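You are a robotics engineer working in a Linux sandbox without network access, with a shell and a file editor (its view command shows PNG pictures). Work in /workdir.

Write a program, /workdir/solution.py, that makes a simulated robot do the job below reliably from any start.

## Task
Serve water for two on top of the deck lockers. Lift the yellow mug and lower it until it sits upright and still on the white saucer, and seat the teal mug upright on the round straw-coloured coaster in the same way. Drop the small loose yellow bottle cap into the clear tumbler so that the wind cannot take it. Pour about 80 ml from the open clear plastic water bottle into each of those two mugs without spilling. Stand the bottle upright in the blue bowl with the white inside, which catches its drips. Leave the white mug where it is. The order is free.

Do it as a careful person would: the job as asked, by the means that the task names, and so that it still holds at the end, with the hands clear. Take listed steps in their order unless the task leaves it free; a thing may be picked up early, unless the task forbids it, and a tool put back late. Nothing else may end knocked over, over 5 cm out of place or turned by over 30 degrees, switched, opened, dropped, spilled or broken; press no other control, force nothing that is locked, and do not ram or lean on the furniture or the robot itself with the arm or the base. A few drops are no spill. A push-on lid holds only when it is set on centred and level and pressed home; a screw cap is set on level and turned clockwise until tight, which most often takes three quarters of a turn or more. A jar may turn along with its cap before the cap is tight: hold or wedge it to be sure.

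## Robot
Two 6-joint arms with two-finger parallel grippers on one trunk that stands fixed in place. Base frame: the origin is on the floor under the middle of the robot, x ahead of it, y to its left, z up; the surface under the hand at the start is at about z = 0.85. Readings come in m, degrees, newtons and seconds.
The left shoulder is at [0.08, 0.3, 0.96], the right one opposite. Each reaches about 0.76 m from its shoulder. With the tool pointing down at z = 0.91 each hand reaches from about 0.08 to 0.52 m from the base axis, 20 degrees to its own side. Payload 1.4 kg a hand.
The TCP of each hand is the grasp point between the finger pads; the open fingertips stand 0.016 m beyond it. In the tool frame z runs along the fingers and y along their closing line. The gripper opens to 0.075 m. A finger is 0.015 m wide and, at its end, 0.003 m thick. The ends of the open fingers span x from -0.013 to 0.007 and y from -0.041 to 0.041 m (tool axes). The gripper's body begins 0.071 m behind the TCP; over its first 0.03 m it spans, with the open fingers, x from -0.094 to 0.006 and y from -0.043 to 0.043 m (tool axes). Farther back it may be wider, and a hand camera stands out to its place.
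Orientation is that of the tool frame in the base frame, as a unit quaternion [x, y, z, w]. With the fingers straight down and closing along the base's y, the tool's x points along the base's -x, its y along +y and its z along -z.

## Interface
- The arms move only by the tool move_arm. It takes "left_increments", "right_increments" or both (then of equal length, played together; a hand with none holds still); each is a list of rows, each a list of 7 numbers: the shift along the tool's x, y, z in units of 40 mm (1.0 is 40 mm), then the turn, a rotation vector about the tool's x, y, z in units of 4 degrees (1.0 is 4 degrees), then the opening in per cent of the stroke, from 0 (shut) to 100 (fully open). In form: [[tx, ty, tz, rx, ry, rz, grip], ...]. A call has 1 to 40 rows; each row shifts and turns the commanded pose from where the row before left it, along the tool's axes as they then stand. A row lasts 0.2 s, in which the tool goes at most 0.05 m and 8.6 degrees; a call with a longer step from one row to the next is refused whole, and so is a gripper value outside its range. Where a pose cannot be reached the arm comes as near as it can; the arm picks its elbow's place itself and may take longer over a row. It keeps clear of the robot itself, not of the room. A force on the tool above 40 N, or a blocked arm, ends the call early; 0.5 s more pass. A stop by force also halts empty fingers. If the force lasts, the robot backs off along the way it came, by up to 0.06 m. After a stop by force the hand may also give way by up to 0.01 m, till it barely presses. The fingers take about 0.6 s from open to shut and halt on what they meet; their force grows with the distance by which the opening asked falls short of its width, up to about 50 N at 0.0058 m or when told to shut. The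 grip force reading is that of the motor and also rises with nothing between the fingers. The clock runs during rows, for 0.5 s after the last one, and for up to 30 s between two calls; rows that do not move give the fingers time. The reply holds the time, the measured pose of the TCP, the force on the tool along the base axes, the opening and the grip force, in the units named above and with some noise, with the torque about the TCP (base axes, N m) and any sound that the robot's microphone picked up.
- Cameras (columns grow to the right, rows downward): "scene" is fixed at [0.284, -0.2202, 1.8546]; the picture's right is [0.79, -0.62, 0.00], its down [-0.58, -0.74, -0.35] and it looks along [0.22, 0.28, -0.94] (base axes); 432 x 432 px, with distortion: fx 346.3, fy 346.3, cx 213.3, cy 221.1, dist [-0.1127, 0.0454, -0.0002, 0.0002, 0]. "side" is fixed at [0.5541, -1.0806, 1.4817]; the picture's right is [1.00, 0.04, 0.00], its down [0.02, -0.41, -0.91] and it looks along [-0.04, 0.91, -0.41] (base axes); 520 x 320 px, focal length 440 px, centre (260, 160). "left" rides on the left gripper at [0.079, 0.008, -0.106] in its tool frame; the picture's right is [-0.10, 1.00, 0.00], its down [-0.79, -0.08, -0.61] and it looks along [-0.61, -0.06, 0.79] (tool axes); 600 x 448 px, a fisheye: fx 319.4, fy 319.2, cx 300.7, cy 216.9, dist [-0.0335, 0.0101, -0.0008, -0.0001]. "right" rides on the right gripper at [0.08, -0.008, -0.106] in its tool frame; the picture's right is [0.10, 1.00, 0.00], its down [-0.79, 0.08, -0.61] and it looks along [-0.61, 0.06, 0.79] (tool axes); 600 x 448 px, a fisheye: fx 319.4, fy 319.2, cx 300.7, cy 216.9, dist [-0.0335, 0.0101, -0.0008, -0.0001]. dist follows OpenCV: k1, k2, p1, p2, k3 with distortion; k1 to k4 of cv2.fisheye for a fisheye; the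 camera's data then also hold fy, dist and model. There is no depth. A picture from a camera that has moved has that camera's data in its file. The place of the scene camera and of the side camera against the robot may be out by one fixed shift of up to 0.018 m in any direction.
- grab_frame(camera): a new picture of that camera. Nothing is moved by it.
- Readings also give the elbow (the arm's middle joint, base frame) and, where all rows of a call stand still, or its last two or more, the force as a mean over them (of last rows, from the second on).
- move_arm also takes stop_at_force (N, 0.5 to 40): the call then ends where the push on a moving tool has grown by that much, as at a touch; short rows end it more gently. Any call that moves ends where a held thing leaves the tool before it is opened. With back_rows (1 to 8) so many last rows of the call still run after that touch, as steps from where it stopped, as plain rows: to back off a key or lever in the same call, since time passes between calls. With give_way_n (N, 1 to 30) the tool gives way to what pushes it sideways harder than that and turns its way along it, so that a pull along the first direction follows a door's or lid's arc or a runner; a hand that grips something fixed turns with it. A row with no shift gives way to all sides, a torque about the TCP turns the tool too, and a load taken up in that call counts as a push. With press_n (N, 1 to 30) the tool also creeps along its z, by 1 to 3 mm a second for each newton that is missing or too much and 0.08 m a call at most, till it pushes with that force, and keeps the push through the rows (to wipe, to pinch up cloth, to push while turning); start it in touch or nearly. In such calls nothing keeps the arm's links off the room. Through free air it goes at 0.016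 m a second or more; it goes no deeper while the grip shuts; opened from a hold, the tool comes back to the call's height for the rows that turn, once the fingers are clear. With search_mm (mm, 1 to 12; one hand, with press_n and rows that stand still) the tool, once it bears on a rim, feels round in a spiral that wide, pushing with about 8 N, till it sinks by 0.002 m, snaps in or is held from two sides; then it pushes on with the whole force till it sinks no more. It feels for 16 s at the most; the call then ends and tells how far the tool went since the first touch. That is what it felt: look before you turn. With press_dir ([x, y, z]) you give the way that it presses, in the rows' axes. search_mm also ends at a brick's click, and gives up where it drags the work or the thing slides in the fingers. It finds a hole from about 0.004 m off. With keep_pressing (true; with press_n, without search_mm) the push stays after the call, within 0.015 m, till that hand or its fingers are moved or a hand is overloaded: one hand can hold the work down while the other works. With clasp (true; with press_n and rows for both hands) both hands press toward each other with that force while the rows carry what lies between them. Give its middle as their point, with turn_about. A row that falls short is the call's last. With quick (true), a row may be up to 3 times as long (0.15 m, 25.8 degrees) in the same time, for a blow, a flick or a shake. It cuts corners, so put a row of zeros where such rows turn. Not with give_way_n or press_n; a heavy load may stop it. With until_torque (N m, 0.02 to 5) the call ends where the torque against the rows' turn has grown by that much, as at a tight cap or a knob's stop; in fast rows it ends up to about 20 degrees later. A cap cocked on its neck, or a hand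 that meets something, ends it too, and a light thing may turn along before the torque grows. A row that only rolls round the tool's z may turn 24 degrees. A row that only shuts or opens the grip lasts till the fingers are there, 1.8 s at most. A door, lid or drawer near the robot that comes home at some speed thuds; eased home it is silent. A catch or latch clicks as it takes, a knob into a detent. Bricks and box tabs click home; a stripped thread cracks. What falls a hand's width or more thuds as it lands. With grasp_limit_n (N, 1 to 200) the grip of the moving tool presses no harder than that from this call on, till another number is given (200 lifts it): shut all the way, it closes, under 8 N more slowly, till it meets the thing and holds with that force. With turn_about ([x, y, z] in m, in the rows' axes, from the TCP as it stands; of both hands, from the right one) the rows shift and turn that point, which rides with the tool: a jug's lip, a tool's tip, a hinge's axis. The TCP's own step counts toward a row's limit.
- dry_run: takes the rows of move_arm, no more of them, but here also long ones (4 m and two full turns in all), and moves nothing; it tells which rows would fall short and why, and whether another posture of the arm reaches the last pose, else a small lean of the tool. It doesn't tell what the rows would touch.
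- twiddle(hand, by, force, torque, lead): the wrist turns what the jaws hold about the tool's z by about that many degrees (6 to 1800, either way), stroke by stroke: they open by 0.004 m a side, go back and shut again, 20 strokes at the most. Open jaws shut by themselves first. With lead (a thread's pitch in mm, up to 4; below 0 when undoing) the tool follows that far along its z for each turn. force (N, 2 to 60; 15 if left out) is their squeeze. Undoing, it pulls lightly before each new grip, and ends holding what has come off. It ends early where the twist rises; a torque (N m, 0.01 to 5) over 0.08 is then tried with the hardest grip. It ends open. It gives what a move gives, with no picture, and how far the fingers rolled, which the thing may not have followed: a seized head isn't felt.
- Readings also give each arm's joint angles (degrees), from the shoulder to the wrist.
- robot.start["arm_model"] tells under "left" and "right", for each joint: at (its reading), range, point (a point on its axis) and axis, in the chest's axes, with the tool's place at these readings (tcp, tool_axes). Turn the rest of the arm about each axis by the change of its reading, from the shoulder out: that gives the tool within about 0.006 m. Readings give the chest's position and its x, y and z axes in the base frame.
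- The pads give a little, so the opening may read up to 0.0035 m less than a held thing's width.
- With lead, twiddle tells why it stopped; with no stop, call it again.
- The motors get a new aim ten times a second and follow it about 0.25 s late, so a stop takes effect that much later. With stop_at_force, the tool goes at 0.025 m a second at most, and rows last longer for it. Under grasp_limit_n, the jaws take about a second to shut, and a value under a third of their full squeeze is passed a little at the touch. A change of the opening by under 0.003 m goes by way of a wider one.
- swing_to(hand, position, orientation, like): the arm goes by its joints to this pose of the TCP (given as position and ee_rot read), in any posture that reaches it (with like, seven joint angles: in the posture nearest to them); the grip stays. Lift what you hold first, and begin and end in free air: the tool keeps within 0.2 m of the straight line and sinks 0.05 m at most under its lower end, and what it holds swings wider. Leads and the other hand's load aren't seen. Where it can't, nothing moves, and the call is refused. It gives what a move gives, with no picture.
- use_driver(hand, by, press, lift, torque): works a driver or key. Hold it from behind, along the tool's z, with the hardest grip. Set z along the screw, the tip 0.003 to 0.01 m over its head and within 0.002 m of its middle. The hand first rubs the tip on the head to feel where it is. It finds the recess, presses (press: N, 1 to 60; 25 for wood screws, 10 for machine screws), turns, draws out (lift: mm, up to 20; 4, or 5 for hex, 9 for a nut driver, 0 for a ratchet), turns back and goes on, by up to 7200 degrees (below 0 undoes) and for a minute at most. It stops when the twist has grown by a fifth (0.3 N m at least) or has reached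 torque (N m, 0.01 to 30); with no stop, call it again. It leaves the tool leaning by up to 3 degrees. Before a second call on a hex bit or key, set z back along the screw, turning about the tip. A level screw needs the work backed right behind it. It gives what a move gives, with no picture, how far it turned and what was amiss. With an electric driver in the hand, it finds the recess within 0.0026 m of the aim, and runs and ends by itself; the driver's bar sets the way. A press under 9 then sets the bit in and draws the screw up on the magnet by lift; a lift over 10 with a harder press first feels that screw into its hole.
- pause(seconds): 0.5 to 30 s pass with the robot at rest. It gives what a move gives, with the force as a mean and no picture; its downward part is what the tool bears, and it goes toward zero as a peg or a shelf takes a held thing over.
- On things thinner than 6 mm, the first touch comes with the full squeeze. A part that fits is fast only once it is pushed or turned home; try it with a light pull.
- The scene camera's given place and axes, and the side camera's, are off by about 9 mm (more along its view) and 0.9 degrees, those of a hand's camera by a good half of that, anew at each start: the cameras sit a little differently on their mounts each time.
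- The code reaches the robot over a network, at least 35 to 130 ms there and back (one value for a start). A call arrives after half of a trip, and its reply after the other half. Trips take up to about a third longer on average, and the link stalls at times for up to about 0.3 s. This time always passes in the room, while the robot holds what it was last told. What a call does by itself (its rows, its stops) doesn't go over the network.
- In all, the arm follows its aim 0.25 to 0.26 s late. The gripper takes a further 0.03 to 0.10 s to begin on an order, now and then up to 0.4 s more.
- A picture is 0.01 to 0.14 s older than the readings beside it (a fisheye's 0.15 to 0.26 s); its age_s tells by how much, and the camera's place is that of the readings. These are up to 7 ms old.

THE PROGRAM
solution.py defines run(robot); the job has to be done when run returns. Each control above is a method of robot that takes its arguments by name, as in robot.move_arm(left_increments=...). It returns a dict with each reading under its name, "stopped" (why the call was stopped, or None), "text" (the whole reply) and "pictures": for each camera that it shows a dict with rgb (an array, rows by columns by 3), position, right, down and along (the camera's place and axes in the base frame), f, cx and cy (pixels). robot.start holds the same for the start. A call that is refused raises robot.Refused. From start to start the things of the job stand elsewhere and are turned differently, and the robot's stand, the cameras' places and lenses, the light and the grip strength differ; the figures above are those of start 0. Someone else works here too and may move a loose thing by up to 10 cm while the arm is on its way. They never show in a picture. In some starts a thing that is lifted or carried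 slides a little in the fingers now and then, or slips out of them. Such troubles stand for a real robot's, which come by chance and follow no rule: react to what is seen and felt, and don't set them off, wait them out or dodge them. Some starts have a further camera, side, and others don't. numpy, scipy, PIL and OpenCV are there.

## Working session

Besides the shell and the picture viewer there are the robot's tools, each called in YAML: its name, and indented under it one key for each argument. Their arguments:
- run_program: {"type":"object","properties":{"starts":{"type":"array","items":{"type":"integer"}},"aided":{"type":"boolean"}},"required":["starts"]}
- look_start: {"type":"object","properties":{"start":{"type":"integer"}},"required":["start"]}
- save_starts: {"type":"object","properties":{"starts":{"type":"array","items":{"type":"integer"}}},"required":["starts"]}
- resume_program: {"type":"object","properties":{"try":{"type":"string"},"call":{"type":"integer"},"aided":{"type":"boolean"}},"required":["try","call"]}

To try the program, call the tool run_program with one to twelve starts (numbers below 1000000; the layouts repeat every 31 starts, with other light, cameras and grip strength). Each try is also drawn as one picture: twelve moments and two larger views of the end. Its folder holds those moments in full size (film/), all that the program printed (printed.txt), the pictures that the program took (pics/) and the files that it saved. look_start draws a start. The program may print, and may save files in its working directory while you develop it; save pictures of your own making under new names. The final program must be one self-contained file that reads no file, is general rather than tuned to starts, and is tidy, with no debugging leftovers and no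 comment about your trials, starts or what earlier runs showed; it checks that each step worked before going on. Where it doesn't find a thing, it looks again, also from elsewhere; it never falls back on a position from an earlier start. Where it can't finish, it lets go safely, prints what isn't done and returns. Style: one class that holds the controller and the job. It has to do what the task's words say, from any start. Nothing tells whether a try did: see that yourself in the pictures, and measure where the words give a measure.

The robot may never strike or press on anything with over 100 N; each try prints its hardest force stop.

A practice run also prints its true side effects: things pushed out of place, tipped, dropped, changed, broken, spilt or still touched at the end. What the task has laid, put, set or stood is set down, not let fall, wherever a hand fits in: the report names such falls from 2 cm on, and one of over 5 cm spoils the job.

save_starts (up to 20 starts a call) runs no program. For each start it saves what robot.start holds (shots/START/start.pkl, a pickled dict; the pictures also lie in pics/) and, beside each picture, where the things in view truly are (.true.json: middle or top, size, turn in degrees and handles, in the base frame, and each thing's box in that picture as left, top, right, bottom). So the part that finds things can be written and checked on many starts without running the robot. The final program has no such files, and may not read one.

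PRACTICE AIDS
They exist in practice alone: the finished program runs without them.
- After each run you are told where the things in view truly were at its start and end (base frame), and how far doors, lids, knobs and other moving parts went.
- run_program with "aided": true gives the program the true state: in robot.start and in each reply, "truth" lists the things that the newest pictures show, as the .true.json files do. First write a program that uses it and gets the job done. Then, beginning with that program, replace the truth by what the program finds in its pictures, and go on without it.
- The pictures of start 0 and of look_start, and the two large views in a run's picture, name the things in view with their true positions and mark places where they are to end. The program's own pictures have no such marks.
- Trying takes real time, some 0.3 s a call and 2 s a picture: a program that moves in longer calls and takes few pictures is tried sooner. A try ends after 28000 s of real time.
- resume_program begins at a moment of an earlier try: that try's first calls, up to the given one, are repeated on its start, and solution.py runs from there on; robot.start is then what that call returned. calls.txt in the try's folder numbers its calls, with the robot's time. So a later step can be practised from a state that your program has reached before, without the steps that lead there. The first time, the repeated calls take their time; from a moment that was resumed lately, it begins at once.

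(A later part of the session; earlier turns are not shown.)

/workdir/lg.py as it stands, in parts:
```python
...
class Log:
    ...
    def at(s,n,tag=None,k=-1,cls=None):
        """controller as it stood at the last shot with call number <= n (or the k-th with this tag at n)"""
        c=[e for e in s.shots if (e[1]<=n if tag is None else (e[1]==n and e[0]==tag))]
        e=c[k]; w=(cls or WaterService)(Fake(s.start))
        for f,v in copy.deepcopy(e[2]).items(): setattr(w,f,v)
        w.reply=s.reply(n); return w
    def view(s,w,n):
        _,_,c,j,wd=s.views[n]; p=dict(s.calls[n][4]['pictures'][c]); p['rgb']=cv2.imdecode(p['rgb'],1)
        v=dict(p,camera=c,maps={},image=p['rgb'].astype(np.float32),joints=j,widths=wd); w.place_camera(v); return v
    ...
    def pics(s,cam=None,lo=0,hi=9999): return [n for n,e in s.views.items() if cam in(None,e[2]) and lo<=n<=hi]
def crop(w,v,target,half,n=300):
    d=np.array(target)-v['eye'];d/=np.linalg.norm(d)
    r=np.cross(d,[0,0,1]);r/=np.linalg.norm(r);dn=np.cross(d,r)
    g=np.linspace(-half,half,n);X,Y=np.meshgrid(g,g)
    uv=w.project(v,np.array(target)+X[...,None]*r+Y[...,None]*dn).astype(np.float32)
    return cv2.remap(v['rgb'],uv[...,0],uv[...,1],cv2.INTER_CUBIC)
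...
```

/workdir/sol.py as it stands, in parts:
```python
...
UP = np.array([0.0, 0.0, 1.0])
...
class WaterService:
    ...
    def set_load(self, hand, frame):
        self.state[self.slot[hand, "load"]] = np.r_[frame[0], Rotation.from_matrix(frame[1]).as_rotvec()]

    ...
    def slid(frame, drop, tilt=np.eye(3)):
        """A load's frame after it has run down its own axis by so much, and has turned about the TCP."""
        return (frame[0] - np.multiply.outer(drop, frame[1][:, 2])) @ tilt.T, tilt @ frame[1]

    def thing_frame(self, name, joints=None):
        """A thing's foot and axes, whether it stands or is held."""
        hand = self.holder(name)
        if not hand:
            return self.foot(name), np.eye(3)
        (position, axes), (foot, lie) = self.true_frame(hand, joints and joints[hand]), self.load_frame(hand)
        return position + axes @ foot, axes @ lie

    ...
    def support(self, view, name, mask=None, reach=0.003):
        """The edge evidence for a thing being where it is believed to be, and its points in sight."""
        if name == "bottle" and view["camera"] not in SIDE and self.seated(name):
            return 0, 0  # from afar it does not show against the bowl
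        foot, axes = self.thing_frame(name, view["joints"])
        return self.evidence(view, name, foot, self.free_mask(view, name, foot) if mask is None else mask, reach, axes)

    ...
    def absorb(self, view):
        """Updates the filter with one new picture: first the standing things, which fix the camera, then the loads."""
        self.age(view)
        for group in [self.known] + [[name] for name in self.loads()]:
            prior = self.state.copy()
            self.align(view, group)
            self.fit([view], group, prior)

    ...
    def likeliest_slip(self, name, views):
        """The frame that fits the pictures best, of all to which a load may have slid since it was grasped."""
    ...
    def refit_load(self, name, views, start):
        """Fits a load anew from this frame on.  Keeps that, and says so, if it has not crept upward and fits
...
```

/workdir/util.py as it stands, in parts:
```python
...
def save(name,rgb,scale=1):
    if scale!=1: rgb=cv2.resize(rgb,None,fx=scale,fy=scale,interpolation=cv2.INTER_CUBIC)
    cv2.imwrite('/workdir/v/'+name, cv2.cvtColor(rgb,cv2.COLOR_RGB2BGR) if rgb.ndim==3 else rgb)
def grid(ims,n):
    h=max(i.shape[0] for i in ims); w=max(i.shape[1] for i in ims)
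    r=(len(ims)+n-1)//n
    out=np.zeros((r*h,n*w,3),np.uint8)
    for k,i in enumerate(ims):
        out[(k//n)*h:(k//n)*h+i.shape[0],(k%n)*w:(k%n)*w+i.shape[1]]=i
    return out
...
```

```bash
cd /workdir && cat src/g_job.py
```

```text
    # ------------------------------------------------------------------ picking and placing

    def goal_of(self, name):
        """Where the thing's foot is let go of; the cap is dropped from just inside the tumbler's rim."""
        seat, height = SEATS[name]
        if seat not in self.known:
            raise RuntimeError(f"the {seat} was not found")
        return self.foot(seat) + (0.08 if name == "cap" else height) * UP

    def seated(self, name):
        seat = SEATS[name][0]
        if name not in self.known or seat not in self.known:
            return name not in self.sought
        leeway = {"cap": 0.03, "bottle": 0.018}.get(name, 0.014)
        return bool(np.hypot(*(self.foot(name) - self.foot(seat))[:2]) < leeway)

    def slipped(self, hand):
        """Whether a hand's load has slid so far that it is better grasped anew."""
        name, now, first = self.held[hand], self.load_frame(hand), self.first_hold[hand]
        turned = name == "bottle" and now[1][:, 2] @ first[1][:, 2] < np.cos(8 * DEG)
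        return turned or name != "cap" and self.hold_height(now) > self.hold_height(first) + 0.012

    def close_in(self, hand, name, pose_now, cameras):
        """Goes to a pose that depends on where a thing is, looking on the way and on arrival."""
        self.travel(hand, pose_now(), short=0.1)
        on_the_way = self.look(hand, "scene")
        seen = name and self.sees(on_the_way, name)
        self.travel(hand, pose_now())
        for _ in range(4):
            self.settle(hand, 0.012)
            views = self.look(*cameras)
            if name and not self.sees(views, name) and (self.doubted(views, name) or not seen):
                raise RuntimeError(f"the {name} is not where it was")
            pose = pose_now()
            miss = np.linalg.norm((pose - self.true_pose(hand)) * SCALE)
            if miss < 0.03:
                self.glide(hand, pose, 0.003)
            else:
                self.travel(hand, pose)
            if miss < 0.016:
                return
        raise RuntimeError(f"the {hand} hand does not come to rest")

    def pick(self, name, goal, plan=None):
        """Takes hold of a thing in a way that suits the goal too, and lifts it.  Gives the hand."""
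        if self.holder(name):
            return self.holder(name)
        if name not in self.known:
            raise RuntimeError(f"the {name} was not found")
        plan = plan or self.plan_grasp(name, goal)
        if not plan:
            raise RuntimeError(f"no grasp suits the {name}")
        hand, grasp = plan[:2]
        opening, _, (least, most), force, weight = GRIPS[name]
        self.park(OTHER[hand])
        self.opening[hand] = opening
        self.close_in(hand, name, lambda: sum(self.grasp_poses(name, self.foot(name), grasp)), [hand])
        if self.contact_clearance(hand, name, self.foot(name), grasp, self.obstacles(skip=[name]), -0.003) < -0.004:
            raise RuntimeError(f"something is in the way of the {name}")
        self.beside[hand] = name
        pose, back = self.grasp_poses(name, self.foot(name), grasp)
        self.glide(hand, pose + 0.5 * back, 0.003)
        self.look(hand)
        if np.linalg.norm(self.grasp_poses(name, self.foot(name), grasp)[0] - pose) > 0.012:
            raise RuntimeError(f"the {name} has moved")
        self.glide(hand, self.grasp_poses(name, self.foot(name), grasp)[0])
        self.grip(hand, 0.0, 7, grasp_limit_n=force)
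        if not least < self.reply[hand + "_width"] < most:
            raise RuntimeError(f"the grasp missed the {name}")
        self.take_load(hand, name)
        self.lift(hand, weight + 0.0098 * (self.water.get(name, 0) - (name == "bottle") * sum(self.water.values())))
        if self.slipped(hand):
            self.set_aside(hand)
            raise RuntimeError(f"the {name} slipped as it was lifted")
        return hand

    def lift(self, hand, weight):
        """Takes up the load's weight, raises it clear, and learns the true weight from the sag."""
        name, start = self.held[hand], self.as_pose(*self.true_frame(hand, self.wanted[hand]))
        foot, upward = self.thing_frame(name)[0], np.r_[UP, 0, 0, 0]
        rise, shares = self.hover_height(name, foot), np.r_[0, 0, 0, np.linspace(0.15, 1, 6), 1]
        joints = self.joints_for(hand, start + np.outer(shares * rise, upward))[0]
        self.weight[hand], self.trim[hand] = weight, np.zeros(6)
        self.play(hand, joints, weight * np.minimum(np.arange(1, 11) / 4, 1))
        if name != "cap":
            sag = self.sag(hand, joints[-1])
            self.weight[hand] += np.clip((joints[-1] - self.read_joints(hand)) @ sag / (sag @ sag), -0.7, 1.5)
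            self.play(hand, joints[[-1, -1]])
        self.look(hand)
        if name == "bottle" and not self.label_found:
            watcher = self.watch_load(hand, foot + rise / 2 * UP, self.true_pose(hand)[None])
            views = self.look(*watcher, hand)
            if not self.label and watcher and self.sees(views[:1], name) and not self.slipped(hand):
                self.learn_label(hand)
        lacking = foot[2] + rise - self.thing_frame(name)[0][2]
        if lacking > 0.008:
            self.glide(hand, self.true_pose(hand) + lacking * upward, 0.005)

    def place(self, hand, goal_now):
        """Sets the hand's load down upright at the goal, lets go, backs off and sees that it stands."""
        name, cameras = self.held[hand], [hand]

        def pose_at(rise):
            return self.carry_poses(self.load_frame(hand), goal_now() + (rise + edge_drop()) * UP, *stance)

        def edge_drop():
            return BODIES[name][0][0] * np.hypot(*stance[1][:2, 2])

        def hover():
            nonlocal stance
            stance, gap = self.plan_placing(hand, goal_now())
            if gap < -0.004:
                raise RuntimeError(f"there is no way to set the {name} down there")
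            return pose_at(self.hover_height(name, goal_now()))

        stance = None
        if hover()[4] < 35 * DEG:
            cameras += ["scene"] + self.watch_load(hand, goal_now(), self.free_way(hand, hover(), self.obstacles()))
        else:
            self.park(OTHER[hand])
        self.close_in(hand, None, hover, cameras)
        if name == "cap":
            self.glide(hand, pose_at(0), 0.003)
        else:
            self.glide(hand, pose_at(0.014), 0.003)
            self.look(*cameras)
            if np.linalg.norm((pose_at(0.014) - self.true_pose(hand)) * SCALE) > 0.02:
                self.lift(hand, self.weight[hand])
                raise RuntimeError(f"the {name} is not over its place")
            self.glide(hand, pose_at(0.008))
            self.lower(hand, pose_at(-0.002))
            if name == "bottle":
                self.look(hand)
            miss = self.thing_frame(name)[0] - goal_now()
            if miss[2] > edge_drop() + 0.009 or name == "bottle" and np.hypot(*miss[:2]) > 0.008:
                self.lift(hand, self.weight[hand])
                raise RuntimeError(f"the {name} came to rest off its place")
        self.drop_load(hand)
        self.step_back(hand)
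        if not self.sees(self.look(*dict.fromkeys(cameras + ["scene"])), name):
            raise RuntimeError(f"the {name} does not show where it was let go")

    def lower(self, hand, pose):
        """Comes down on the support and hands the load's weight over to it."""
        start = self.wanted[hand]
        joints = start + np.minimum(np.arange(1, 13) / 5, 1)[:, None] * (self.joints_for(hand, pose)[0] - start)
        weight, self.weight[hand] = self.weight[hand], 0.0
        self.play(hand, joints, weight * np.clip(np.arange(9, -3, -1) / 6, 0, 1))
        self.weight[hand] = weight

    def step_back(self, hand):
        """Opens the fingers and draws them off the thing that they were round."""
        name, self.beside[hand] = self.beside[hand], None
        self.wanted[hand], self.trim[hand] = self.read_joints(hand), np.zeros(6)
        self.grip(hand, GRIPS[name].opening if name != "cap" else max(self.opening[hand], 0.039), 5)
        pose = self.true_pose(hand)
        self.follow(hand, np.array([pose, pose + self.grasp_poses(name, pose[:3], pose[3:])[1]]), 0.05)

    def watch_load(self, hand, goal, way):
        """Brings the other hand's camera to bear on the goal of this one's load, clear of its way, if it can.
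        Gives the cameras that then see it."""
        other = OTHER[hand]
        arm = self.arm_spheres(hand, way[np.linspace(0, len(way) - 1, 6).astype(int)], self.own_spheres(hand))[0]
        targets = goal + np.outer([0.09, 0.05], UP)
        for elevations, distance in (((30, 42, 55), 0.3), ((20, 32, 45), 0.42)):
            watch = self.plan_view(other, targets, elevations, distance, arm, self.obstacles(), 0.03)
            if watch is not None and not self.held[other]:
                self.travel(other, watch)
                return [other]
        self.park(other)
        return []

    def seat(self, name, plan=None):
        """Brings a thing to where it is to end."""
        self.empty_hands(but=name)
        hand = self.holder(name)
        if hand and (self.slipped(hand) or self.plan_placing(hand, self.goal_of(name))[1] < -0.002):
            self.set_aside(hand)
        if not self.seated(name):
            self.place(self.pick(name, self.goal_of(name), plan), lambda: self.goal_of(name))
        if not self.seated(name):
            raise RuntimeError(f"the {name} is not in its place")
        if name == "cap" and name in self.sought:
            self.sought.remove(name)
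            self.forget(name)

    def empty_hands(self, but=None):
        for hand in SIDE:
            if self.held[hand] not in (None, but):
                self.set_aside(hand)

    def standing_pose(self, hand):
        """The pose at which the hand's load stands right below where it is: upright, if the arm reaches that."""
        name, pose = self.held[hand], self.true_pose(hand)
        foot = self.thing_frame(name)[0]
        upright = self.carry_poses(self.load_frame(hand), self.resting(name, foot), pose[3])
        if self.joints_for(hand, upright)[1] > 0:
            return upright
        return pose + np.r_[self.resting(name, foot) - foot, 0, 0, 0]

    def let_go(self, hand):
        """Stands the hand's load down right below where it is, and opens."""
        if self.held[hand]:
            self.glide(hand, self.standing_pose(hand) + np.r_[0.008 * UP, 0, 0, 0], 0.004)
            self.look(hand, *self.fixed)
            self.lower(hand, self.standing_pose(hand))
            self.drop_load(hand)
            self.step_back(hand)
            self.look(hand, "scene")

    def set_aside(self, hand):
        """Puts the hand's load down: right there if it has slipped and there is room, else on the nearest free spot."""
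        name, pose = self.held[hand], self.standing_pose(hand)
        poses = np.array([pose, pose + self.grasp_poses(name, pose[:3], pose[3:])[1]])
        room = min(self.clearance(hand, pose, self.own_spheres(hand), self.obstacles(), floor=0.0),
                   *self.clearance(hand, poses, self.hand_spheres(GRIPS[name].opening), self.obstacles()))
        if self.slipped(hand) and room > -0.004:
            return self.let_go(hand)
        for spot in self.free_spots(name, self.thing_frame(name)[0])[:40]:
            if self.plan_placing(hand, spot)[1] > 0.004:
                return self.place(hand, lambda: spot)
        raise RuntimeError(f"there is no free spot for the {name}")

    # ------------------------------------------------------------------ pouring

    def thirsty(self):
        """The mugs that are still to be filled."""
        return [name for name, volume in self.water.items() if volume < SERVING - 12]

    def prepare(self, name):
        """Brings an empty mug to where the bottle can be poured into it: its seat if that will do."""
        self.empty_hands()
        if name not in self.known:
            raise RuntimeError(f"the {name} was not found")
        spots = self.free_spots(name, np.array([0.55, 0.05, TOP]))[:25]
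        choices = [(self.goal_of(name), 0.05), (self.foot(name), 0)] + [(spot, 0.05) for spot in spots[:8]]
        for spot, peak in choices[self.seated(name):] + [(spot, 1) for spot in [self.goal_of(name), *spots]]:
            room = self.pourable(name, spot, 0.012 if peak == 0 else 0.016)
            plan = room is not None and peak and self.plan_grasp(name, spot)
            if room is not None and (not peak or plan and plan.peak < peak):
                self.pour_room[name] = room
                if plan and spot[2] > TOP + 0.002:
                    self.seat(name, plan)
                elif plan:
                    self.place(self.pick(name, spot, plan), lambda: spot)
                return
        raise RuntimeError(f"there is no place to fill the {name}")

    def pourable(self, name, spot, margin):
        """The room that a pour would take with the mug at this spot; None if it or the other mug's can't be made."""
        body = np.array([[spot[0], spot[1], 0.05, spot[2] + 0.09]]), np.zeros((0, 4))
        for other, room in self.pour_room.items():
            if other != name and other in self.thirsty() and self.gaps(room, body) < 0.005:
                return None
        pose = self.grasp_poses("bottle", np.zeros(3), np.array([0, GRIPS["bottle"].pitches[1] * DEG, 0]))[0]
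        plan = self.plan_pour(name, spot, (-pose[:3] @ self.axes(pose), self.axes(pose).T), margin)
        return plan and plan[2]

    def blueness(self, view, name):
        """How blue a mug's far wall is, by azimuth and level, where it shows.  For this the mug is fitted to the
        one picture alone."""
        view, slot, before = dict(view), self.slot[name], (self.state.copy(), self.covariance.copy())
        self.covariance[slot, slot] += 0.004 ** 2 * np.eye(3)
        self.fit([view], [name], before[0])
        foot = self.foot(name)
        self.state, self.covariance = before
        away = np.arctan2(*(foot - view["eye"])[1::-1]) + np.linspace(-45, 45, 31) * DEG
        points = foot + MUG_BORE * self.heading(away)[:, None] + LEVELS[:, None] * UP
        rays = view["eye"] - points
        crossings = points + rays * (0.088 - LEVELS[:, None]) / rays[..., 2:] - foot
        colours = self.sample(cv2.GaussianBlur(view["image"], (0, 0), 0.8), self.project(view, points), 0) + 4
        shows = np.hypot(crossings[..., 0], crossings[..., 1]) < MUG_BORE - 0.002
        return np.where(shows, np.log(colours[..., 2] / colours[..., 0]), np.nan)

    def measure(self, view, name, before):
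        """Millilitres in a mug, from the highest level up to which its far wall is bluer than it was before.
        Going by the change cancels what the glaze mirrors."""
        change, levels = self.blueness(view, name) - before, LEVELS[3:-3]
        change -= np.median(np.nan_to_num(change[:, LEVELS > 0.04]))
        steps = np.median(np.nan_to_num(change[:, :-6] - change[:, 6:]), axis=0)
        wet = np.median(np.nan_to_num(change[:, :-6]), axis=0) > 0.1
        strong = levels[wet & (steps > max(0.05, 0.45 * steps.max()))]
        if not len(strong):
            return 0.0
        weights = np.maximum(steps - 0.04, 0) * (np.abs(levels - strong[-1] + 0.002) < 0.004)
        return (levels @ weights / weights.sum() - MUG_FLOOR) * np.pi * MUG_BORE ** 2 * 1e6

    def bottle_slipped(self):
        """Whether the bottle has run so far down that the fingers are near its shoulder."""
        return self.held["right"] == "bottle" and self.hold_height(self.load_frame("right")) > 0.12

    def check_bottle(self, views=()):
        """Lets a pour go on only with a good hold on the bottle, and with the bottle seen where it is aimed from."""
        if self.bottle_slipped():
            raise RuntimeError("the bottle has slipped in the fingers")
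        if views and (self.doubted([view for view in views if view["camera"] == "left"], "bottle")
                      or not self.sees([view for view in views if view["camera"] in SIDE], "bottle")):
            raise RuntimeError("the bottle does not show where it is believed to be")

    def tilt_joints(self, name, pour, tilts):
        """The right arm's joints with the bottle at these tilts and its lip on the way to or over the mug."""
        poses = self.pour_poses(self.load_frame("right"), self.foot(name), pour, tilts)
        joints, room = self.joints_for("right", poses)
        if room[tilts < 90 * DEG].min() < -3 * DEG:
            raise RuntimeError("the pour is out of reach")
        return joints

    def fill(self, name):
        """Pours a serving into a mug while the left hand's camera watches the water rise."""
        if name not in self.thirsty():
            return
        self.empty_hands(but=None if self.bottle_slipped() else "bottle")
        if name not in self.known:
            raise RuntimeError(f"the {name} was not found")
        self.pick("bottle", self.goal_of("bottle"))
        self.check_bottle()
        plans = (self.plan_pour(name, self.foot(name), self.load_frame("right"), margin)
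                 for margin in (0.01, 0.007, 0.004, 0.003))
        plan = next(filter(None, plans), None)
        if not plan:
            raise RuntimeError(f"the bottle does not reach the {name}")
        pour, watch, _ = plan

        def upright():
            return self.pour_poses(self.load_frame("right"), self.foot(name), pour, np.zeros(1))[0]

        planned = self.foot(name)
        self.opening["left"] = STROKE
        self.park("left")
        self.travel("right", upright(), short=0.1)
        self.look("scene", "right")
        self.check_bottle()
        self.travel("right", upright())
        self.settle("right", 0.004)
        self.travel("left", watch)
        views = self.look("left", "right")
        if np.linalg.norm(self.foot(name) - planned) > 0.025 or not self.sees(views[:1], name):
            raise RuntimeError(f"the {name} has moved")
        self.check_bottle(views)
        tilts = DRY_TILT * np.sin(np.linspace(0.03, 1, 24) * np.pi / 2) ** 2
        self.play("right", self.tilt_joints(name, pour, tilts))
        try:
            self.pour(name, pour)
        finally:
            if self.held["right"]:
                self.play("right", self.tilt_joints(name, pour, tilts[::-1]))
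        if name in self.thirsty():
            raise RuntimeError(f"the {name} holds too little")

    def aim_lip(self, name, pour):
        """Brings the tilted bottle's lip over the mug by sight.  Gives the joints for the tilts beyond."""
        planned = self.foot(name)
        for _ in range(2):
            self.settle("right")
            views = self.look("right", "left")
            if np.linalg.norm(self.foot(name) - planned) > 0.015 or not self.sees(views[1:], name):
                raise RuntimeError(f"the {name} has moved")
            path = self.tilt_joints(name, pour, POUR_TILTS)
            self.play("right", np.linspace(self.wanted["right"], path[0], 4)[1:])
        self.check_bottle(views)
        self.settle("right")
        return path

    def lip_miss(self, name, pour, joints):
        """How far the bottle's lip, at these joints, is from where a pour begins."""
        pose = self.pour_poses(self.load_frame("right"), self.foot(name), pour, POUR_TILTS[:1])[0]
        (position, axes), (foot, lie) = self.true_frame("right", joints), self.load_frame("right")
        return np.linalg.norm(position - pose[:3] + (axes - self.axes(pose)) @ (foot + 0.213 * lie[:, 2]))

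    def due_tilt(self):
        """About the tilt at which the bottle, less what the mugs hold, begins to run."""
        return FIRST_FLOW + sum(self.water.values()) / (1.3 * YIELD)

    def pour(self, name, pour):
        """Pours in splashes, each a little steeper than the last, and measures the still water in between."""
        path, tilt = self.aim_lip(name, pour), self.onset
        before = self.blueness(self.snap("left"), name)
        while tilt < min(self.due_tilt() + 7 * DEG, POUR_TILTS[-1]):
            self.splash(path, tilt, 16 if self.water[name] < SERVING - 15 else 9)
            self.onset, views = tilt - DEG, self.look("left", "right")
            if not self.sees(views[:1], name):
                raise RuntimeError(f"the {name} is out of sight")
            gain = max(self.measure(views[0], name, before) - self.water[name], 0)
            self.water[name] += gain
            self.weight["right"] -= 0.0098 * gain
            tilt += np.clip((SERVING - self.water[name] - 0.5 * gain) / YIELD, -1.5 * DEG, 2.2 * DEG)
            if self.water[name] > SERVING - 5:
                return
            self.check_bottle(views)
            if self.lip_miss(name, pour, path[0]) > 0.007:
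                path, tilt = self.aim_lip(name, pour), tilt - 2 * DEG

    def splash(self, path, tilt, rows):
        """Tilts the bottle that far, lets it run for so many rows, tilts it back and lets the water calm."""
        shares = np.r_[np.sin(np.arange(1, 9) * np.pi / 16), np.ones(rows), 0.8, 0.5, 0.2, np.zeros(22)]
        tilts = DRY_TILT + shares * (tilt - DRY_TILT)
        self.play("right", np.array([np.interp(tilts, POUR_TILTS, joint) for joint in path.T]).T)

    # ------------------------------------------------------------------ the job

    def wake(self):
        """Backs the hands away from the lockers and finds how their cameras sit."""
        for hand in SIDE:
            self.sweep(hand, self.polar(hand, 0, 0.22, 0.97, 90))
            for azimuth in (20, 35, 50):
                self.sweep(hand, self.polar(hand, azimuth, 0.38, 1.12, -3, yaw=-20))
                if self.calibrate_mount(self.snap(hand)):
                    break
            self.sweep(hand, self.polar(hand, *PARKED))

    def survey(self):
        """Finds the things in the fixed cameras' pictures and in those of the hands, from place after place."""
        views = [self.snap(camera) for camera in self.fixed]
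        unseen = {name for name in self.sought if not self.holder(name) and self.misses[name] < 4}
        guessed = [name for name in PLAIN
                   if name in unseen and name not in self.known and self.locate(name, views[:1], least=0.36)]
        for view in views:
            self.absorb(view)
        for lookouts in LOOKOUTS:
            for hand in SIDE:
                if hand in lookouts and not self.held[hand]:
                    self.tried(self.travel, hand, self.polar(hand, *lookouts[hand]))
            pictures = self.look(*SIDE)[:2] + views
            for view in pictures:
                self.place_camera(view)
            while guessed:
                self.forget(guessed.pop())
            unseen -= {name for name in self.known if self.sees(pictures, name)}
            unseen -= {name for name in self.sought if name in unseen and self.locate(name, pictures)}
            for name in set(MUGS) & set(self.known):
                for view in pictures:
                    self.vote_handle(view, name)
            if not unseen:
                return
            for hand in SIDE:
                self.park(hand)
        for name in unseen:
            self.forget(name)
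            self.misses[name] += 1

    def recover(self):
        """Clears the view after a mishap and looks at everything anew."""
        for hand in SIDE:
            if self.beside[hand] and not self.held[hand]:
                self.step_back(hand)
                self.look(hand, "scene")
        for hand in SIDE:
            self.tried(self.park, hand)
        self.onset = min(self.onset, self.due_tilt() - 9 * DEG)
        self.survey()

    def tried(self, step, *arguments):
        """Runs a step and tells whether it went well."""
        try:
            step(*arguments)
        except (RuntimeError, np.linalg.LinAlgError, self.robot.Refused) as trouble:
            print(f"{self.reply['t']:.0f} s: {trouble}")
            return False
        return True

    def attempt(self, step, *arguments):
        """Tries a step a few times, with a fresh look at everything in between.  Tells whether it went well."""
        for _ in range(3):
            if self.tried(step, *arguments):
                return True
            self.tried(self.recover)
        return False

    def undone(self):
        return ([f"the {name} is not on or in the {seat}" for name, (seat, _) in SEATS.items() if not self.seated(name)]
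                + [f"the {name} holds {volume:.0f} ml" for name, volume in self.water.items()
                   if abs(volume - SERVING) > 12])

    def serve(self):
        self.tried(self.wake)
        self.attempt(self.survey)
        for last_round in (False, False, True):
            self.attempt(self.seat, "cap")
            ready = [name for name in self.thirsty() if self.attempt(self.prepare, name)]
            for name in sorted(ready, key=lambda name: np.linalg.norm(self.foot(name) - BASE * [1, -1, 1])):
                self.attempt(self.fill, name)
            for name in ("bottle", "teal mug", "yellow mug"):
                if last_round or name not in self.thirsty():
                    self.attempt(self.seat, name)
            self.attempt(self.empty_hands)
            for hand in SIDE:
                self.attempt(self.let_go, hand)
                self.attempt(self.park, hand)
            self.attempt(self.look, *self.fixed)
            if not self.undone():
                break
        print("Not done: " + "; ".join(self.undone()) if self.undone() else "Water is served.")


def run(robot):
    WaterService(robot).serve()
```

```bash
cd /workdir && cat lg.py dbg.py | cut -c1-200; grep -n "def support" -A22 src/c_see.py; grep -n "def evidence" -A25 src/c_see.py; grep -n "SURE\|BOTTLE_SLIDES\|TAPER" src/a_const.py
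```

```text
"""offline loader for dbg logs"""
import pickle,copy,numpy as np,cv2,glob,sys
import sol
from sol import *
from util import save,grid,virt
from off import draw,named
np.set_printoptions(precision=1,suppress=True,linewidth=200)
class Fake:
    Refused=KeyError
    def __init__(s,start): s.start=start;s.next=None
    def grab_frame(s,camera): return s.next
class Log:
    def __init__(s,run):
        if not run.startswith('/'): run=sorted(glob.glob(f'/workdir/runs/{run}'))[-1]
        s.start,s.log=pickle.loads(b''.join(open(f,'rb').read() for f in sorted(glob.glob(run+'/log*.p[ak]*'))))
        s.calls={e[1]:e for e in s.log if e[0]=='call'}
        s.views={e[1]:e for e in s.log if e[0]=='view'}
        s.shots=[e for e in s.log if e[0] not in('call','view')]
        w=WaterService(Fake(s.start));held={};first={}
        for e in s.shots:
            if 'first_hold' in e[2]: continue
            for h,n in e[2]['held'].items():
                if n and held.get(h)!=n: w.state=e[2]['state'];first[h]=w.load_frame(h)
                held[h]=n
            e[2]['first_hold']=dict(first)
    def reply(s,n):
        while n>0 and 'left_position' not in s.calls[n][4]: n-=1
        return s.calls[n][4] if n else s.start
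    def at(s,n,tag=None,k=-1,cls=None):
        """controller as it stood at the last shot with call number <= n (or the k-th with this tag at n)"""
        c=[e for e in s.shots if (e[1]<=n if tag is None else (e[1]==n and e[0]==tag))]
        e=c[k]; w=(cls or WaterService)(Fake(s.start))
        for f,v in copy.deepcopy(e[2]).items(): setattr(w,f,v)
        w.reply=s.reply(n); return w
    def view(s,w,n):
        _,_,c,j,wd=s.views[n]; p=dict(s.calls[n][4]['pictures'][c]); p['rgb']=cv2.imdecode(p['rgb'],1)
        v=dict(p,camera=c,maps={},image=p['rgb'].astype(np.float32),joints=j,widths=wd); w.place_camera(v); return v
    def truth(s,n): return s.calls[n][4].get('truth',[])
    def pics(s,cam=None,lo=0,hi=9999): return [n for n,e in s.views.items() if cam in(None,e[2]) and lo<=n<=hi]
def crop(w,v,target,half,n=300):
    d=np.array(target)-v['eye'];d/=np.linalg.norm(d)
    r=np.cross(d,[0,0,1]);r/=np.linalg.norm(r);dn=np.cross(d,r)
    g=np.linspace(-half,half,n);X,Y=np.meshgrid(g,g)
    uv=w.project(v,np.array(target)+X[...,None]*r+Y[...,None]*dn).astype(np.float32)
    return cv2.remap(v['rgb'],uv[...,0],uv[...,1],cv2.INTER_CUBIC)
def label(im,t):
    im=np.ascontiguousarray(im);cv2.putText(im,str(t),(4,14),0,.45,(255,0,0),1,cv2.LINE_AA);return im


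import pickle, time, traceback, copy
LIMIT = 1500
np.set_printoptions(precision=1, suppress=True, linewidth=220)
class Proxy:
    def __init__(s, robot): s.r = robot; s.start = robot.start; s.Refused = robot.Refused; s.log = []; s.n = 0; s.truth = []; s.t = 0
    def call(s, name, **k):
        if s.t > LIMIT: raise KeyboardInterrupt
        r = getattr(s.r, name)(**k); s.n += 1; s.t = r.get('t', s.t)
        c = dict(r)
        if r.get('pictures'):
            c['pictures'] = {n: dict(p, rgb=cv2.imencode('.png', p['rgb'])[1]) for n, p in r['pictures'].items()}
            s.truth = r.get('truth', [])
        s.log.append(('call', s.n, name, k, c)); return r
    def move_arm(s, **k): return s.call('move_arm', **k)
    def swing_to(s, **k): return s.call('swing_to', **k)
    def grab_frame(s, **k): return s.call('grab_frame', **k)
    def pause(s, **k): return s.call('pause', **k)
FIELDS = 'state covariance known handle votes mount seen_at held water weight opening trim wanted command load_centre onset sought beside pour_room first_hold misses label_slide label_found'.split()
class Dbg(WaterService):
    depth = 0
    def say(s, *a):
        s.out.write('%3d %5.1f ' % (s.robot.n, s.reply['t']) + ' ' * s.depth + ' '.join(map(str, a)) + '\n'); s.out.flush()
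    def shot(s, tag):
        s.robot.log.append((tag, s.robot.n, copy.deepcopy({f: getattr(s, f) for f in FIELDS if hasattr(s, f)})))
    def snap(s, c):
        v = super().snap(c); s.robot.log.append(('view', s.robot.n, c, v['joints'], v['widths'])); return v
    def look(s, *c):
        s.shot('before'); V = super().look(*c); s.shot('after')
        for v in V:
            s.say('look', v['camera'], ' '.join('%s%d' % (n[:3], 100 * a) for n in s.known + s.loads() if (a := s.agreement([v], n)) is not None))
        for h, n in s.held.items():
            if n:
                f, A = s.thing_frame(n); c = f + A[:, 2] * BODIES[n][-1][1] / 2
                T = [(np.linalg.norm(t['centre'] - c), t) for t in s.robot.truth if 'tilt' in t]
                t = min(T, key=lambda x: x[0])[1] if T else None
                lf, lA = s.load_frame(h)
                s.say('  load', n, 'foot', (f - TOP * UP) * 1000, 'tilt', np.degrees(A[:2, 2]), 'inhand', lf * 1000, np.degrees(lA[:, 2]), 'W %.1f w %.1f run %.0f' % (s.weight[h], s.reply[h + '_width'
        return V
    def locate(s, name, *a, **k):
        old = s.foot(name); r = super().locate(name, *a, **k); s.say('locate', name, r, old * 1000, s.foot(name) * 1000); return r
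    def settle(s, h, *a):
        n = s.robot.n; e = lambda: (s.reading(h)[0] - s.forward(h, s.wanted[h])[0]) * 1000
        e0 = e(); super().settle(h, *a); s.say('settle', h, e0, '->', e(), s.robot.n - n, 'trim', np.degrees(s.trim[h]))
    def measure(s, v, n, b):
        s.shot('measure'); r = super().measure(v, n, b); s.say('measure', n, '%.1f' % r, 'W %.1f' % s.weight['right'], 'tilt %.1f' % np.degrees(np.arccos(s.thing_frame('bottle')[1][2, 2])), [t['tilt']
    def refit_load(s, n, v, *a):
        r = super().refit_load(n, v, *a)
        if r: s.say("SLID", n)
        return r
    def follow_label(s, v):
        a = s.label_slide; r = super().follow_label(v)
        if not r or a is not s.label_slide: s.say('LABEL', r, s.label_slide[:3] * 1000, np.degrees(s.label_slide[3:]))
        return r
    def likeliest_slip(s, n, v):
        r = super().likeliest_slip(n, v); s.say('WIDE', n, r[0] * 1000, np.degrees(r[1][:, 2])); return r
    def swing(s, h, *a):
        why = s.reply['stopped']; z = s.reading(h)[0][2]; super().swing(h, *a); s.say('SWING', h, why and why[:50], 'z %.0f -> %.0f' % (z * 1000, s.reading(h)[0][2] * 1000))
    def lip_miss(s, *a):
        r = super().lip_miss(*a); s.say('lip miss %.1f' % (r * 1000)); return r
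def traced(name):
    def f(s, *a, **k):
        shape = lambda x: getattr(x, 'shape', None)
        show = lambda x: np.degrees([x[0], np.arccos(x[1][2, 2])]) if name == 'plan_placing' and isinstance(x, tuple) else round(np.degrees(x), 1) if name == 'splash' and isinstance(x, float) else x i
        s.say(name, *map(show, a)); s.shot(name); s.depth += 1
        try: r = getattr(WaterService, name)(s, *a, **k)
        except Exception as e: s.say('!!', repr(e)); raise
        finally: s.depth -= 1
        if name.startswith('plan') or name == 'calibrate_mount': s.say('  ->', r if not isinstance(r, tuple) else [np.degrees(x) if shape(x) == (3,) else show(x) for x in r])
        if name in ('grip', 'lower'): s.say('  -> width', s.reply[a[0] + '_width'], s.reply[a[0] + '_gripper_force'], 'err', (s.reading(a[0])[0] - s.forward(a[0], s.wanted[a[0]])[0]) * 1000, s.held[a[
        if name in ('survey', 'seat'): s.say('  things', *['%s %s' % (n[:3], s.foot(n)[:2] * 1000) for n in s.known])
        return r
    setattr(Dbg, name, f)
for _n in 'seat pick place prepare fill splash aim_lip recover survey travel grip lower step_back lift plan_grasp plan_pour plan_placing set_aside let_go calibrate_mount'.split(): traced(_n)
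def run(robot):
    p = Proxy(robot); w = Dbg(p); w.out = open('log.txt', 'w')
    try: w.serve()
    except KeyboardInterrupt: print('LIMIT')
    except Exception: traceback.print_exc(limit=-2); traceback.print_exc(file=w.out)
    finally:
        w.shot('end'); data = pickle.dumps((robot.start, p.log))
        for k in range(0, len(data), 35000000): open('log%02d.part' % (k // 35000000), 'wb').write(data[k:k + 35000000])
269:    def support(self, view, name, mask=None, reach=0.003):
270-        """The edge evidence for a thing being where it is believed to be, and its points in sight."""
271-        if name == "bottle" and view["camera"] not in SIDE and self.seated(name):
272-            return 0, 0  # from afar it does not show against the bowl
273-        foot, axes = self.thing_frame(name, view["joints"])
274-        return self.evidence(view, name, foot, self.free_mask(view, name, foot) if mask is None else mask, reach, axes)
275-
276-    def find_edges(self, view, points, tangents, normals, image, width):
277-        """Looks across an outline for the nearest step down in the image.  Gives the points that found one,
278-        how their pixels move across the edge as they shift, and how far off they lie."""
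279-        pixels = self.project(view, points)
280-        slopes = np.stack([self.project(view, points + 1e-5 * axis) - pixels for axis in np.eye(3)], -1) / 1e-5
281-        along = np.einsum("nij,nj->ni", slopes, tangents)
282-        across = self.unit(along[:, ::-1] * [1, -1])
283-        gradients = np.einsum("ni,nij->nj", across, slopes)
284-        flip = np.sign((gradients * normals).sum(-1, keepdims=True))
285-        offsets = np.arange(-width - 1.5, width + 1.6, 0.5)
286-        profiles = self.sample(image, pixels[:, None] + offsets[:, None] * (across * flip)[:, None])
287-        steps, offsets = np.nan_to_num(profiles[:, :-4] - profiles[:, 4:]), offsets[3:-3]
288-        peaks = (steps[:, 1:-1] >= steps[:, :-2]) & (steps[:, 1:-1] >= steps[:, 2:])
289-        merit = np.where(peaks, steps[:, 1:-1], 0) * np.exp(-0.5 * (offsets / width) ** 2)
290-        best, rows = merit.argmax(1), np.arange(len(points))
291-        before, peak, after = (steps[rows, best + k] for k in range(3))
251:    def evidence(self, view, name, feet, mask, reach=0.003, axes=np.eye(3)):
252-        """For each of these feet: the summed edge evidence and the number of edge points in sight.  A background
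253-        of its own colour does not speak against a single foot that is checked, but it does in a search."""
254-        total = count = 0
255-        rays = (feet - view["eye"]).astype(np.float32)
256-        for points, _, normals, shows, channel, sign in self.outline(name, -rays, axes):
257-            points = points + rays[..., None, :]
258-            step = normals * np.maximum(reach, 1.5 * np.linalg.norm(rays, axis=-1) / view["f"])[..., None, None]
259-            inner, outer = (self.lens(view, np.float32((points + k * step) @ view["axes"]))
260-                            for k in (-0.5 if channel == "band" else -1, 1))
261-            strong, weak = (self.sample(self.channel(view, channel), pixels) for pixels in (inner, outer)[::sign])
262-            contrast = np.tanh(strong - weak)
263-            if feet.ndim == 1 and sign == 1 and channel not in AGAINST_DARK:
264-                shows = shows & ((weak < 0.8) | (contrast > 0.3))
265-            shows = shows & np.isfinite(contrast) & self.in_sight(view, mask, points, channel)
266-            total, count = total + np.where(shows, contrast, 0).sum(-1), count + shows.sum(-1)
267-        return total, count
268-
269-    def support(self, view, name, mask=None, reach=0.003):
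270-        """The edge evidence for a thing being where it is believed to be, and its points in sight."""
271-        if name == "bottle" and view["camera"] not in SIDE and self.seated(name):
272-            return 0, 0  # from afar it does not show against the bowl
273-        foot, axes = self.thing_frame(name, view["joints"])
274-        return self.evidence(view, name, foot, self.free_mask(view, name, foot) if mask is None else mask, reach, axes)
275-
276-    def find_edges(self, view, points, tangents, normals, image, width):
94:SURE = {**dict.fromkeys(OUTLINES, 0.35), "bottle": 0.22}
102:TAPER = ([0.026, 0.05], [0.19, 0.148])
104:BOTTLE_SLIDES = np.array([0.025, 0.001, 0.006, DEG, 8 * DEG, DEG])
```

```bash
cd /workdir && grep -n "HARNESS\|!!" runs/028_start227/log.txt | cut -c1-150; grep -n "def take_load" -A22 src/f_move.py; grep -n "def hold_height" -A8 src/*.py;  grep -n "def slid\b" -A12 src/*.py; grep -n "def slid(" -A12 src/*.py; grep -n "def hover_height" -A10 src/*.py
```

```text
45: 28  53.5    HARNESS drop 0.05493808676391865
69: 48  82.7   !! RuntimeError('the bottle slipped as it was lifted')
70: 48  82.7  !! RuntimeError('the bottle slipped as it was lifted')
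160:113 183.1   HARNESS drop 0.055168096615410514
245:163 242.4    !! RuntimeError('the bottle came to rest off its place')
246:163 242.4   !! RuntimeError('the bottle came to rest off its place')
247:163 242.4  !! RuntimeError('the bottle came to rest off its place')
137:    def take_load(self, hand, name):
138-        """From now on the thing is tracked in the tool's axes."""
139-        position, axes = self.true_frame(hand)
140-        foot, slot = (self.foot(name) - position) @ axes, self.slot[hand, "load"]
141-        if name not in MUGS:
142-            foot[1] = 0
143-        self.restart((hand, "load"), np.r_[foot, Rotation.from_matrix(axes.T).as_rotvec()], [0.0015] * 3 + [DEG] * 3)
144-        self.covariance[slot, slot] += self.slide(hand, 0.002, (8 if name in MUGS else 2) * DEG)
145-        self.load_centre[hand] = foot + axes[2] * BODIES[name][0][1] * 0.45
146-        self.held[hand], self.first_hold[hand] = name, self.load_frame(hand)
147-        self.forget(name)
148-        if name == "bottle":
149-            self.label, self.label_found = {}, False
150-            if self.resting(name, self.foot(name))[2] == TOP:  # in the bowl, the rim would cover the label
151-                self.learn_label(hand)
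152-
153-    def drop_load(self, hand):
154-        """From now on the hand's load is tracked where it stands."""
155-        name = self.held[hand]
156-        foot, axes = self.thing_frame(name)
157-        if name in self.handle:
158-            self.handle[name] += np.arctan2(axes[1, 0], axes[0, 0])
159-        self.held[hand], self.weight[hand] = None, 0.0
src/c_see.py:145:    def hold_height(frame):
src/c_see.py-146-        """How far up a load with this frame the fingertips are."""
src/c_see.py-147-        return (APEX - frame[0]) @ frame[1][:, 2]
src/c_see.py-148-
src/c_see.py-149-    @staticmethod
src/c_see.py-150-    def slid(frame, drop, tilt=np.eye(3)):
src/c_see.py-151-        """A load's frame after it has run down its own axis by so much, and has turned about the TCP."""
src/c_see.py-152-        return (frame[0] - np.multiply.outer(drop, frame[1][:, 2])) @ tilt.T, tilt @ frame[1]
src/c_see.py-153-
src/c_see.py:150:    def slid(frame, drop, tilt=np.eye(3)):
src/c_see.py-151-        """A load's frame after it has run down its own axis by so much, and has turned about the TCP."""
src/c_see.py-152-        return (frame[0] - np.multiply.outer(drop, frame[1][:, 2])) @ tilt.T, tilt @ frame[1]
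src/c_see.py-153-
src/c_see.py-154-    def thing_frame(self, name, joints=None):
src/c_see.py-155-        """A thing's foot and axes, whether it stands or is held."""
src/c_see.py-156-        hand = self.holder(name)
src/c_see.py-157-        if not hand:
src/c_see.py-158-            return self.foot(name), np.eye(3)
src/c_see.py-159-        (position, axes), (foot, lie) = self.true_frame(hand, joints and joints[hand]), self.load_frame(hand)
src/c_see.py-160-        return position + axes @ foot, axes @ lie
src/c_see.py-161-
src/c_see.py-162-    def hull_points(self, name):
src/c_see.py:150:    def slid(frame, drop, tilt=np.eye(3)):
src/c_see.py-151-        """A load's frame after it has run down its own axis by so much, and has turned about the TCP."""
src/c_see.py-152-        return (frame[0] - np.multiply.outer(drop, frame[1][:, 2])) @ tilt.T, tilt @ frame[1]
src/c_see.py-153-
src/c_see.py-154-    def thing_frame(self, name, joints=None):
src/c_see.py-155-        """A thing's foot and axes, whether it stands or is held."""
src/c_see.py-156-        hand = self.holder(name)
src/c_see.py-157-        if not hand:
src/c_see.py-158-            return self.foot(name), np.eye(3)
src/c_see.py-159-        (position, axes), (foot, lie) = self.true_frame(hand, joints and joints[hand]), self.load_frame(hand)
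src/c_see.py-160-        return position + axes @ foot, axes @ lie
src/c_see.py-161-
src/c_see.py-162-    def hull_points(self, name):
src/e_plan.py:230:    def hover_height(self, name, goal):
src/e_plan.py-231-        """How high over the goal a load must be to clear the rim of its seat."""
src/e_plan.py-232-        seat = SEATS[name][0]
src/e_plan.py-233-        on_seat = seat in self.known and np.hypot(*(goal - self.foot(seat))[:2]) < 0.03
src/e_plan.py-234-        return TOP + on_seat * BODIES[seat][0][1] + 0.027 - goal[2]
src/e_plan.py-235-
src/e_plan.py-236-    def pour_poses(self, load, foot, pours, tilts):
src/e_plan.py-237-        """The right hand's poses for pours (azimuth, direction, drop) into a mug at this foot, at these tilts."""
src/e_plan.py-238-        azimuth, direction, drop = (column[..., None] for column in np.moveaxis(pours, -1, 0))
src/e_plan.py-239-        toward, sine, cosine = self.heading(direction), np.sin(tilts)[:, None], np.cos(tilts)[:, None]
src/e_plan.py-240-        height = drop[..., None] + np.maximum(0.088, 0.213 * cosine + 0.018 * sine)
```

```bash
cd /workdir && cat > q1.py <<'E'
from lg import *
import sys
L=Log('028_start236')
print(L.pics(lo=26,hi=45), [(e[0],e[1]) for e in L.shots if 26<=e[1]<=45])
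for n0,ns in ((31,[32,33]),(38,[39,40])):
    w=L.at(n0,'before')
    V=[L.view(w,n) for n in ns]
    for v in V: w.absorb(v)
    print('old',[w.support(v,'bottle') for v in V])
    st=w.likeliest_slip('bottle',V); print(st[0]*1000)
    b=(w.state.copy(),w.covariance.copy())
    ims=[crop(w,v,w.thing_frame('bottle')[0]+0.08*UP,0.15,400) for v in V]
    for drop in np.arange(0,0.06,0.005):
        w.set_load('right',w.slid(w.first_hold['right'],drop)); print('%.0f'%(drop*1000),[np.array(w.support(v,'bottle')) for v in V], w.thing_frame('bottle')[0][2]*1000)
    w.state,w.covariance=b[0].copy(),b[1].copy()
    orig=w.moved
    def mv(name,old,new):
        print('new',new[0]*1000,np.degrees(new[1][:,2]),[w.support(v,'bottle') for v in V]); return orig(name,old,new)
    w.moved=mv
    print(w.refit_load('bottle',V,st))
    if n0==31: save('a.png',grid(ims+[cv2.resize(V[0]['rgb'],(400,400))],3))
E
OMP_NUM_THREADS=1 python q1.py 2>&1 | tail -40 | cut -c1-250
```

```text
[27, 32, 33, 35, 36, 39, 40, 42, 43, 44] [('lift', 27), ('before', 31), ('after', 33), ('travel', 33), ('before', 34), ('after', 36), ('place', 36), ('plan_placing', 36), ('plan_placing', 36), ('travel', 36), ('plan_placing', 37), ('travel', 37), ('b
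Traceback (most recent call last):
  File "/workdir/q1.py", line 8, in <module>
    for v in V: w.absorb(v)
                ~~~~~~~~^^^
  File "/workdir/sol.py", line 635, in absorb
    self.age(view)
    ~~~~~~~~^^^^^^
  File "/workdir/sol.py", line 575, in age
    self.covariance[load, load] += self.slide(hand, 0.001, 0.7 * DEG)
                                   ~~~~~~~~~~^^^^^^^^^^^^^^^^^^^^^^^^
  File "/workdir/sol.py", line 582, in slide
    jacobian = self.twist(lambda: self.load_frame(hand), [(hand, "load")], np.zeros(3))
  File "/workdir/sol.py", line 313, in twist
    origin, axes = frame()
                   ~~~~~^^
  File "/workdir/sol.py", line 582, in <lambda>
    jacobian = self.twist(lambda: self.load_frame(hand), [(hand, "load")], np.zeros(3))
                                  ~~~~~~~~~~~~~~~^^^^^^
  File "/workdir/sol.py", line 382, in load_frame
    return values[:3].copy(), Rotation.from_rotvec(values[3:]).as_matrix()
                              ~~~~~~~~~~~~~~~~~~~~^^^^^^^^^^^^
  File "scipy/spatial/transform/_rotation.pyx", line 1280, in scipy.spatial.transform._rotation.Rotation.from_rotvec
ValueError: Expected `rot_vec` to have shape (3,) or (N, 3), got (0,)
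```

```bash
cd /workdir && sed -i "s/^L=Log('028_start236')/L=Log('028_start236'); L.start['pictures'].pop('side')/" q1.py && OMP_NUM_THREADS=1 python q1.py 2>&1 | tail -40 | cut -c1-250
```

```text
[27, 32, 33, 35, 36, 39, 40, 42, 43, 44] [('lift', 27), ('before', 31), ('after', 33), ('travel', 33), ('before', 34), ('after', 36), ('place', 36), ('plan_placing', 36), ('plan_placing', 36), ('travel', 36), ('plan_placing', 37), ('travel', 37), ('b
old [(np.float32(3.9596477), np.int64(13)), (np.float32(12.304994), np.int64(32))]
[132.1  14.2  28.6]
0 [array([ 5.4, 14. ]), array([ 7.4, 43. ])] 896.7050658435843
5 [array([ 1.4, 16. ]), array([ 7., 42.])] 891.7061607804807
10 [array([-0.6, 17. ]), array([ 7.6, 42. ])] 886.7072557173769
15 [array([-0.5, 22. ]), array([ 8.4, 43. ])] 881.7083506542733
20 [array([-2.3, 25. ]), array([ 8.9, 43. ])] 876.7094455911696
25 [array([-1., 28.]), array([ 8.4, 42. ])] 871.710540528066
30 [array([-2.2, 25. ]), array([ 8.9, 42. ])] 866.7116354649622
35 [array([-3.4, 21. ]), array([ 9.2, 42. ])] 861.7127304018586
40 [array([-1.5, 10. ]), array([ 8.6, 41. ])] 856.713825338755
45 [array([11.3, 26. ]), array([ 8.8, 41. ])] 851.7149202756513
50 [array([ 1.3, 32. ]), array([ 9., 41.])] 846.7160152125475
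55 [array([ 1.9, 34. ]), array([ 9.1, 41. ])] 841.7171101494438
new [133.2  14.9  19.9] [-56.3  -6.1  -8.7] [(np.float32(23.490955), np.int64(42)), (np.float32(1.3453462), np.int64(33))]
False
old [(np.float32(5.008749), np.int64(16)), (np.float32(19.073618), np.int64(52))]
[89.2  0.1 17.7]
0 [array([ 6.7, 18. ]), array([ 5.8, 49. ])] 926.4182397103262
5 [array([ 0.7, 22. ]), array([ 7., 49.])] 921.4191356417703
10 [array([-0.5, 26. ]), array([ 8.3, 49. ])] 916.4200315732141
15 [array([-1.3, 27. ]), array([ 9.7, 49. ])] 911.420927504658
20 [array([-1.3, 27. ]), array([11.2, 49. ])] 906.4218234361022
25 [array([ 0.4, 27. ]), array([12.5, 49. ])] 901.422719367546
30 [array([ 0.9, 24. ]), array([13.8, 49. ])] 896.42361529899
35 [array([ 5.2, 21. ]), array([14.8, 49. ])] 891.424511230434
40 [array([ 4.9, 12. ]), array([15.6, 49. ])] 886.4254071618778
45 [array([15.5, 25. ]), array([16.1, 48. ])] 881.4263030933218
50 [array([ 4.4, 33. ]), array([16.2, 48. ])] 876.4271990247659
55 [array([-0., 29.]), array([16.1, 48. ])] 871.4280949562097
new [84.2 -1.8 19.8] [-55.5   1.3 -14.3] [(np.float32(6.7469645), np.int64(17)), (np.float32(17.8222), np.int64(52))]
False
```

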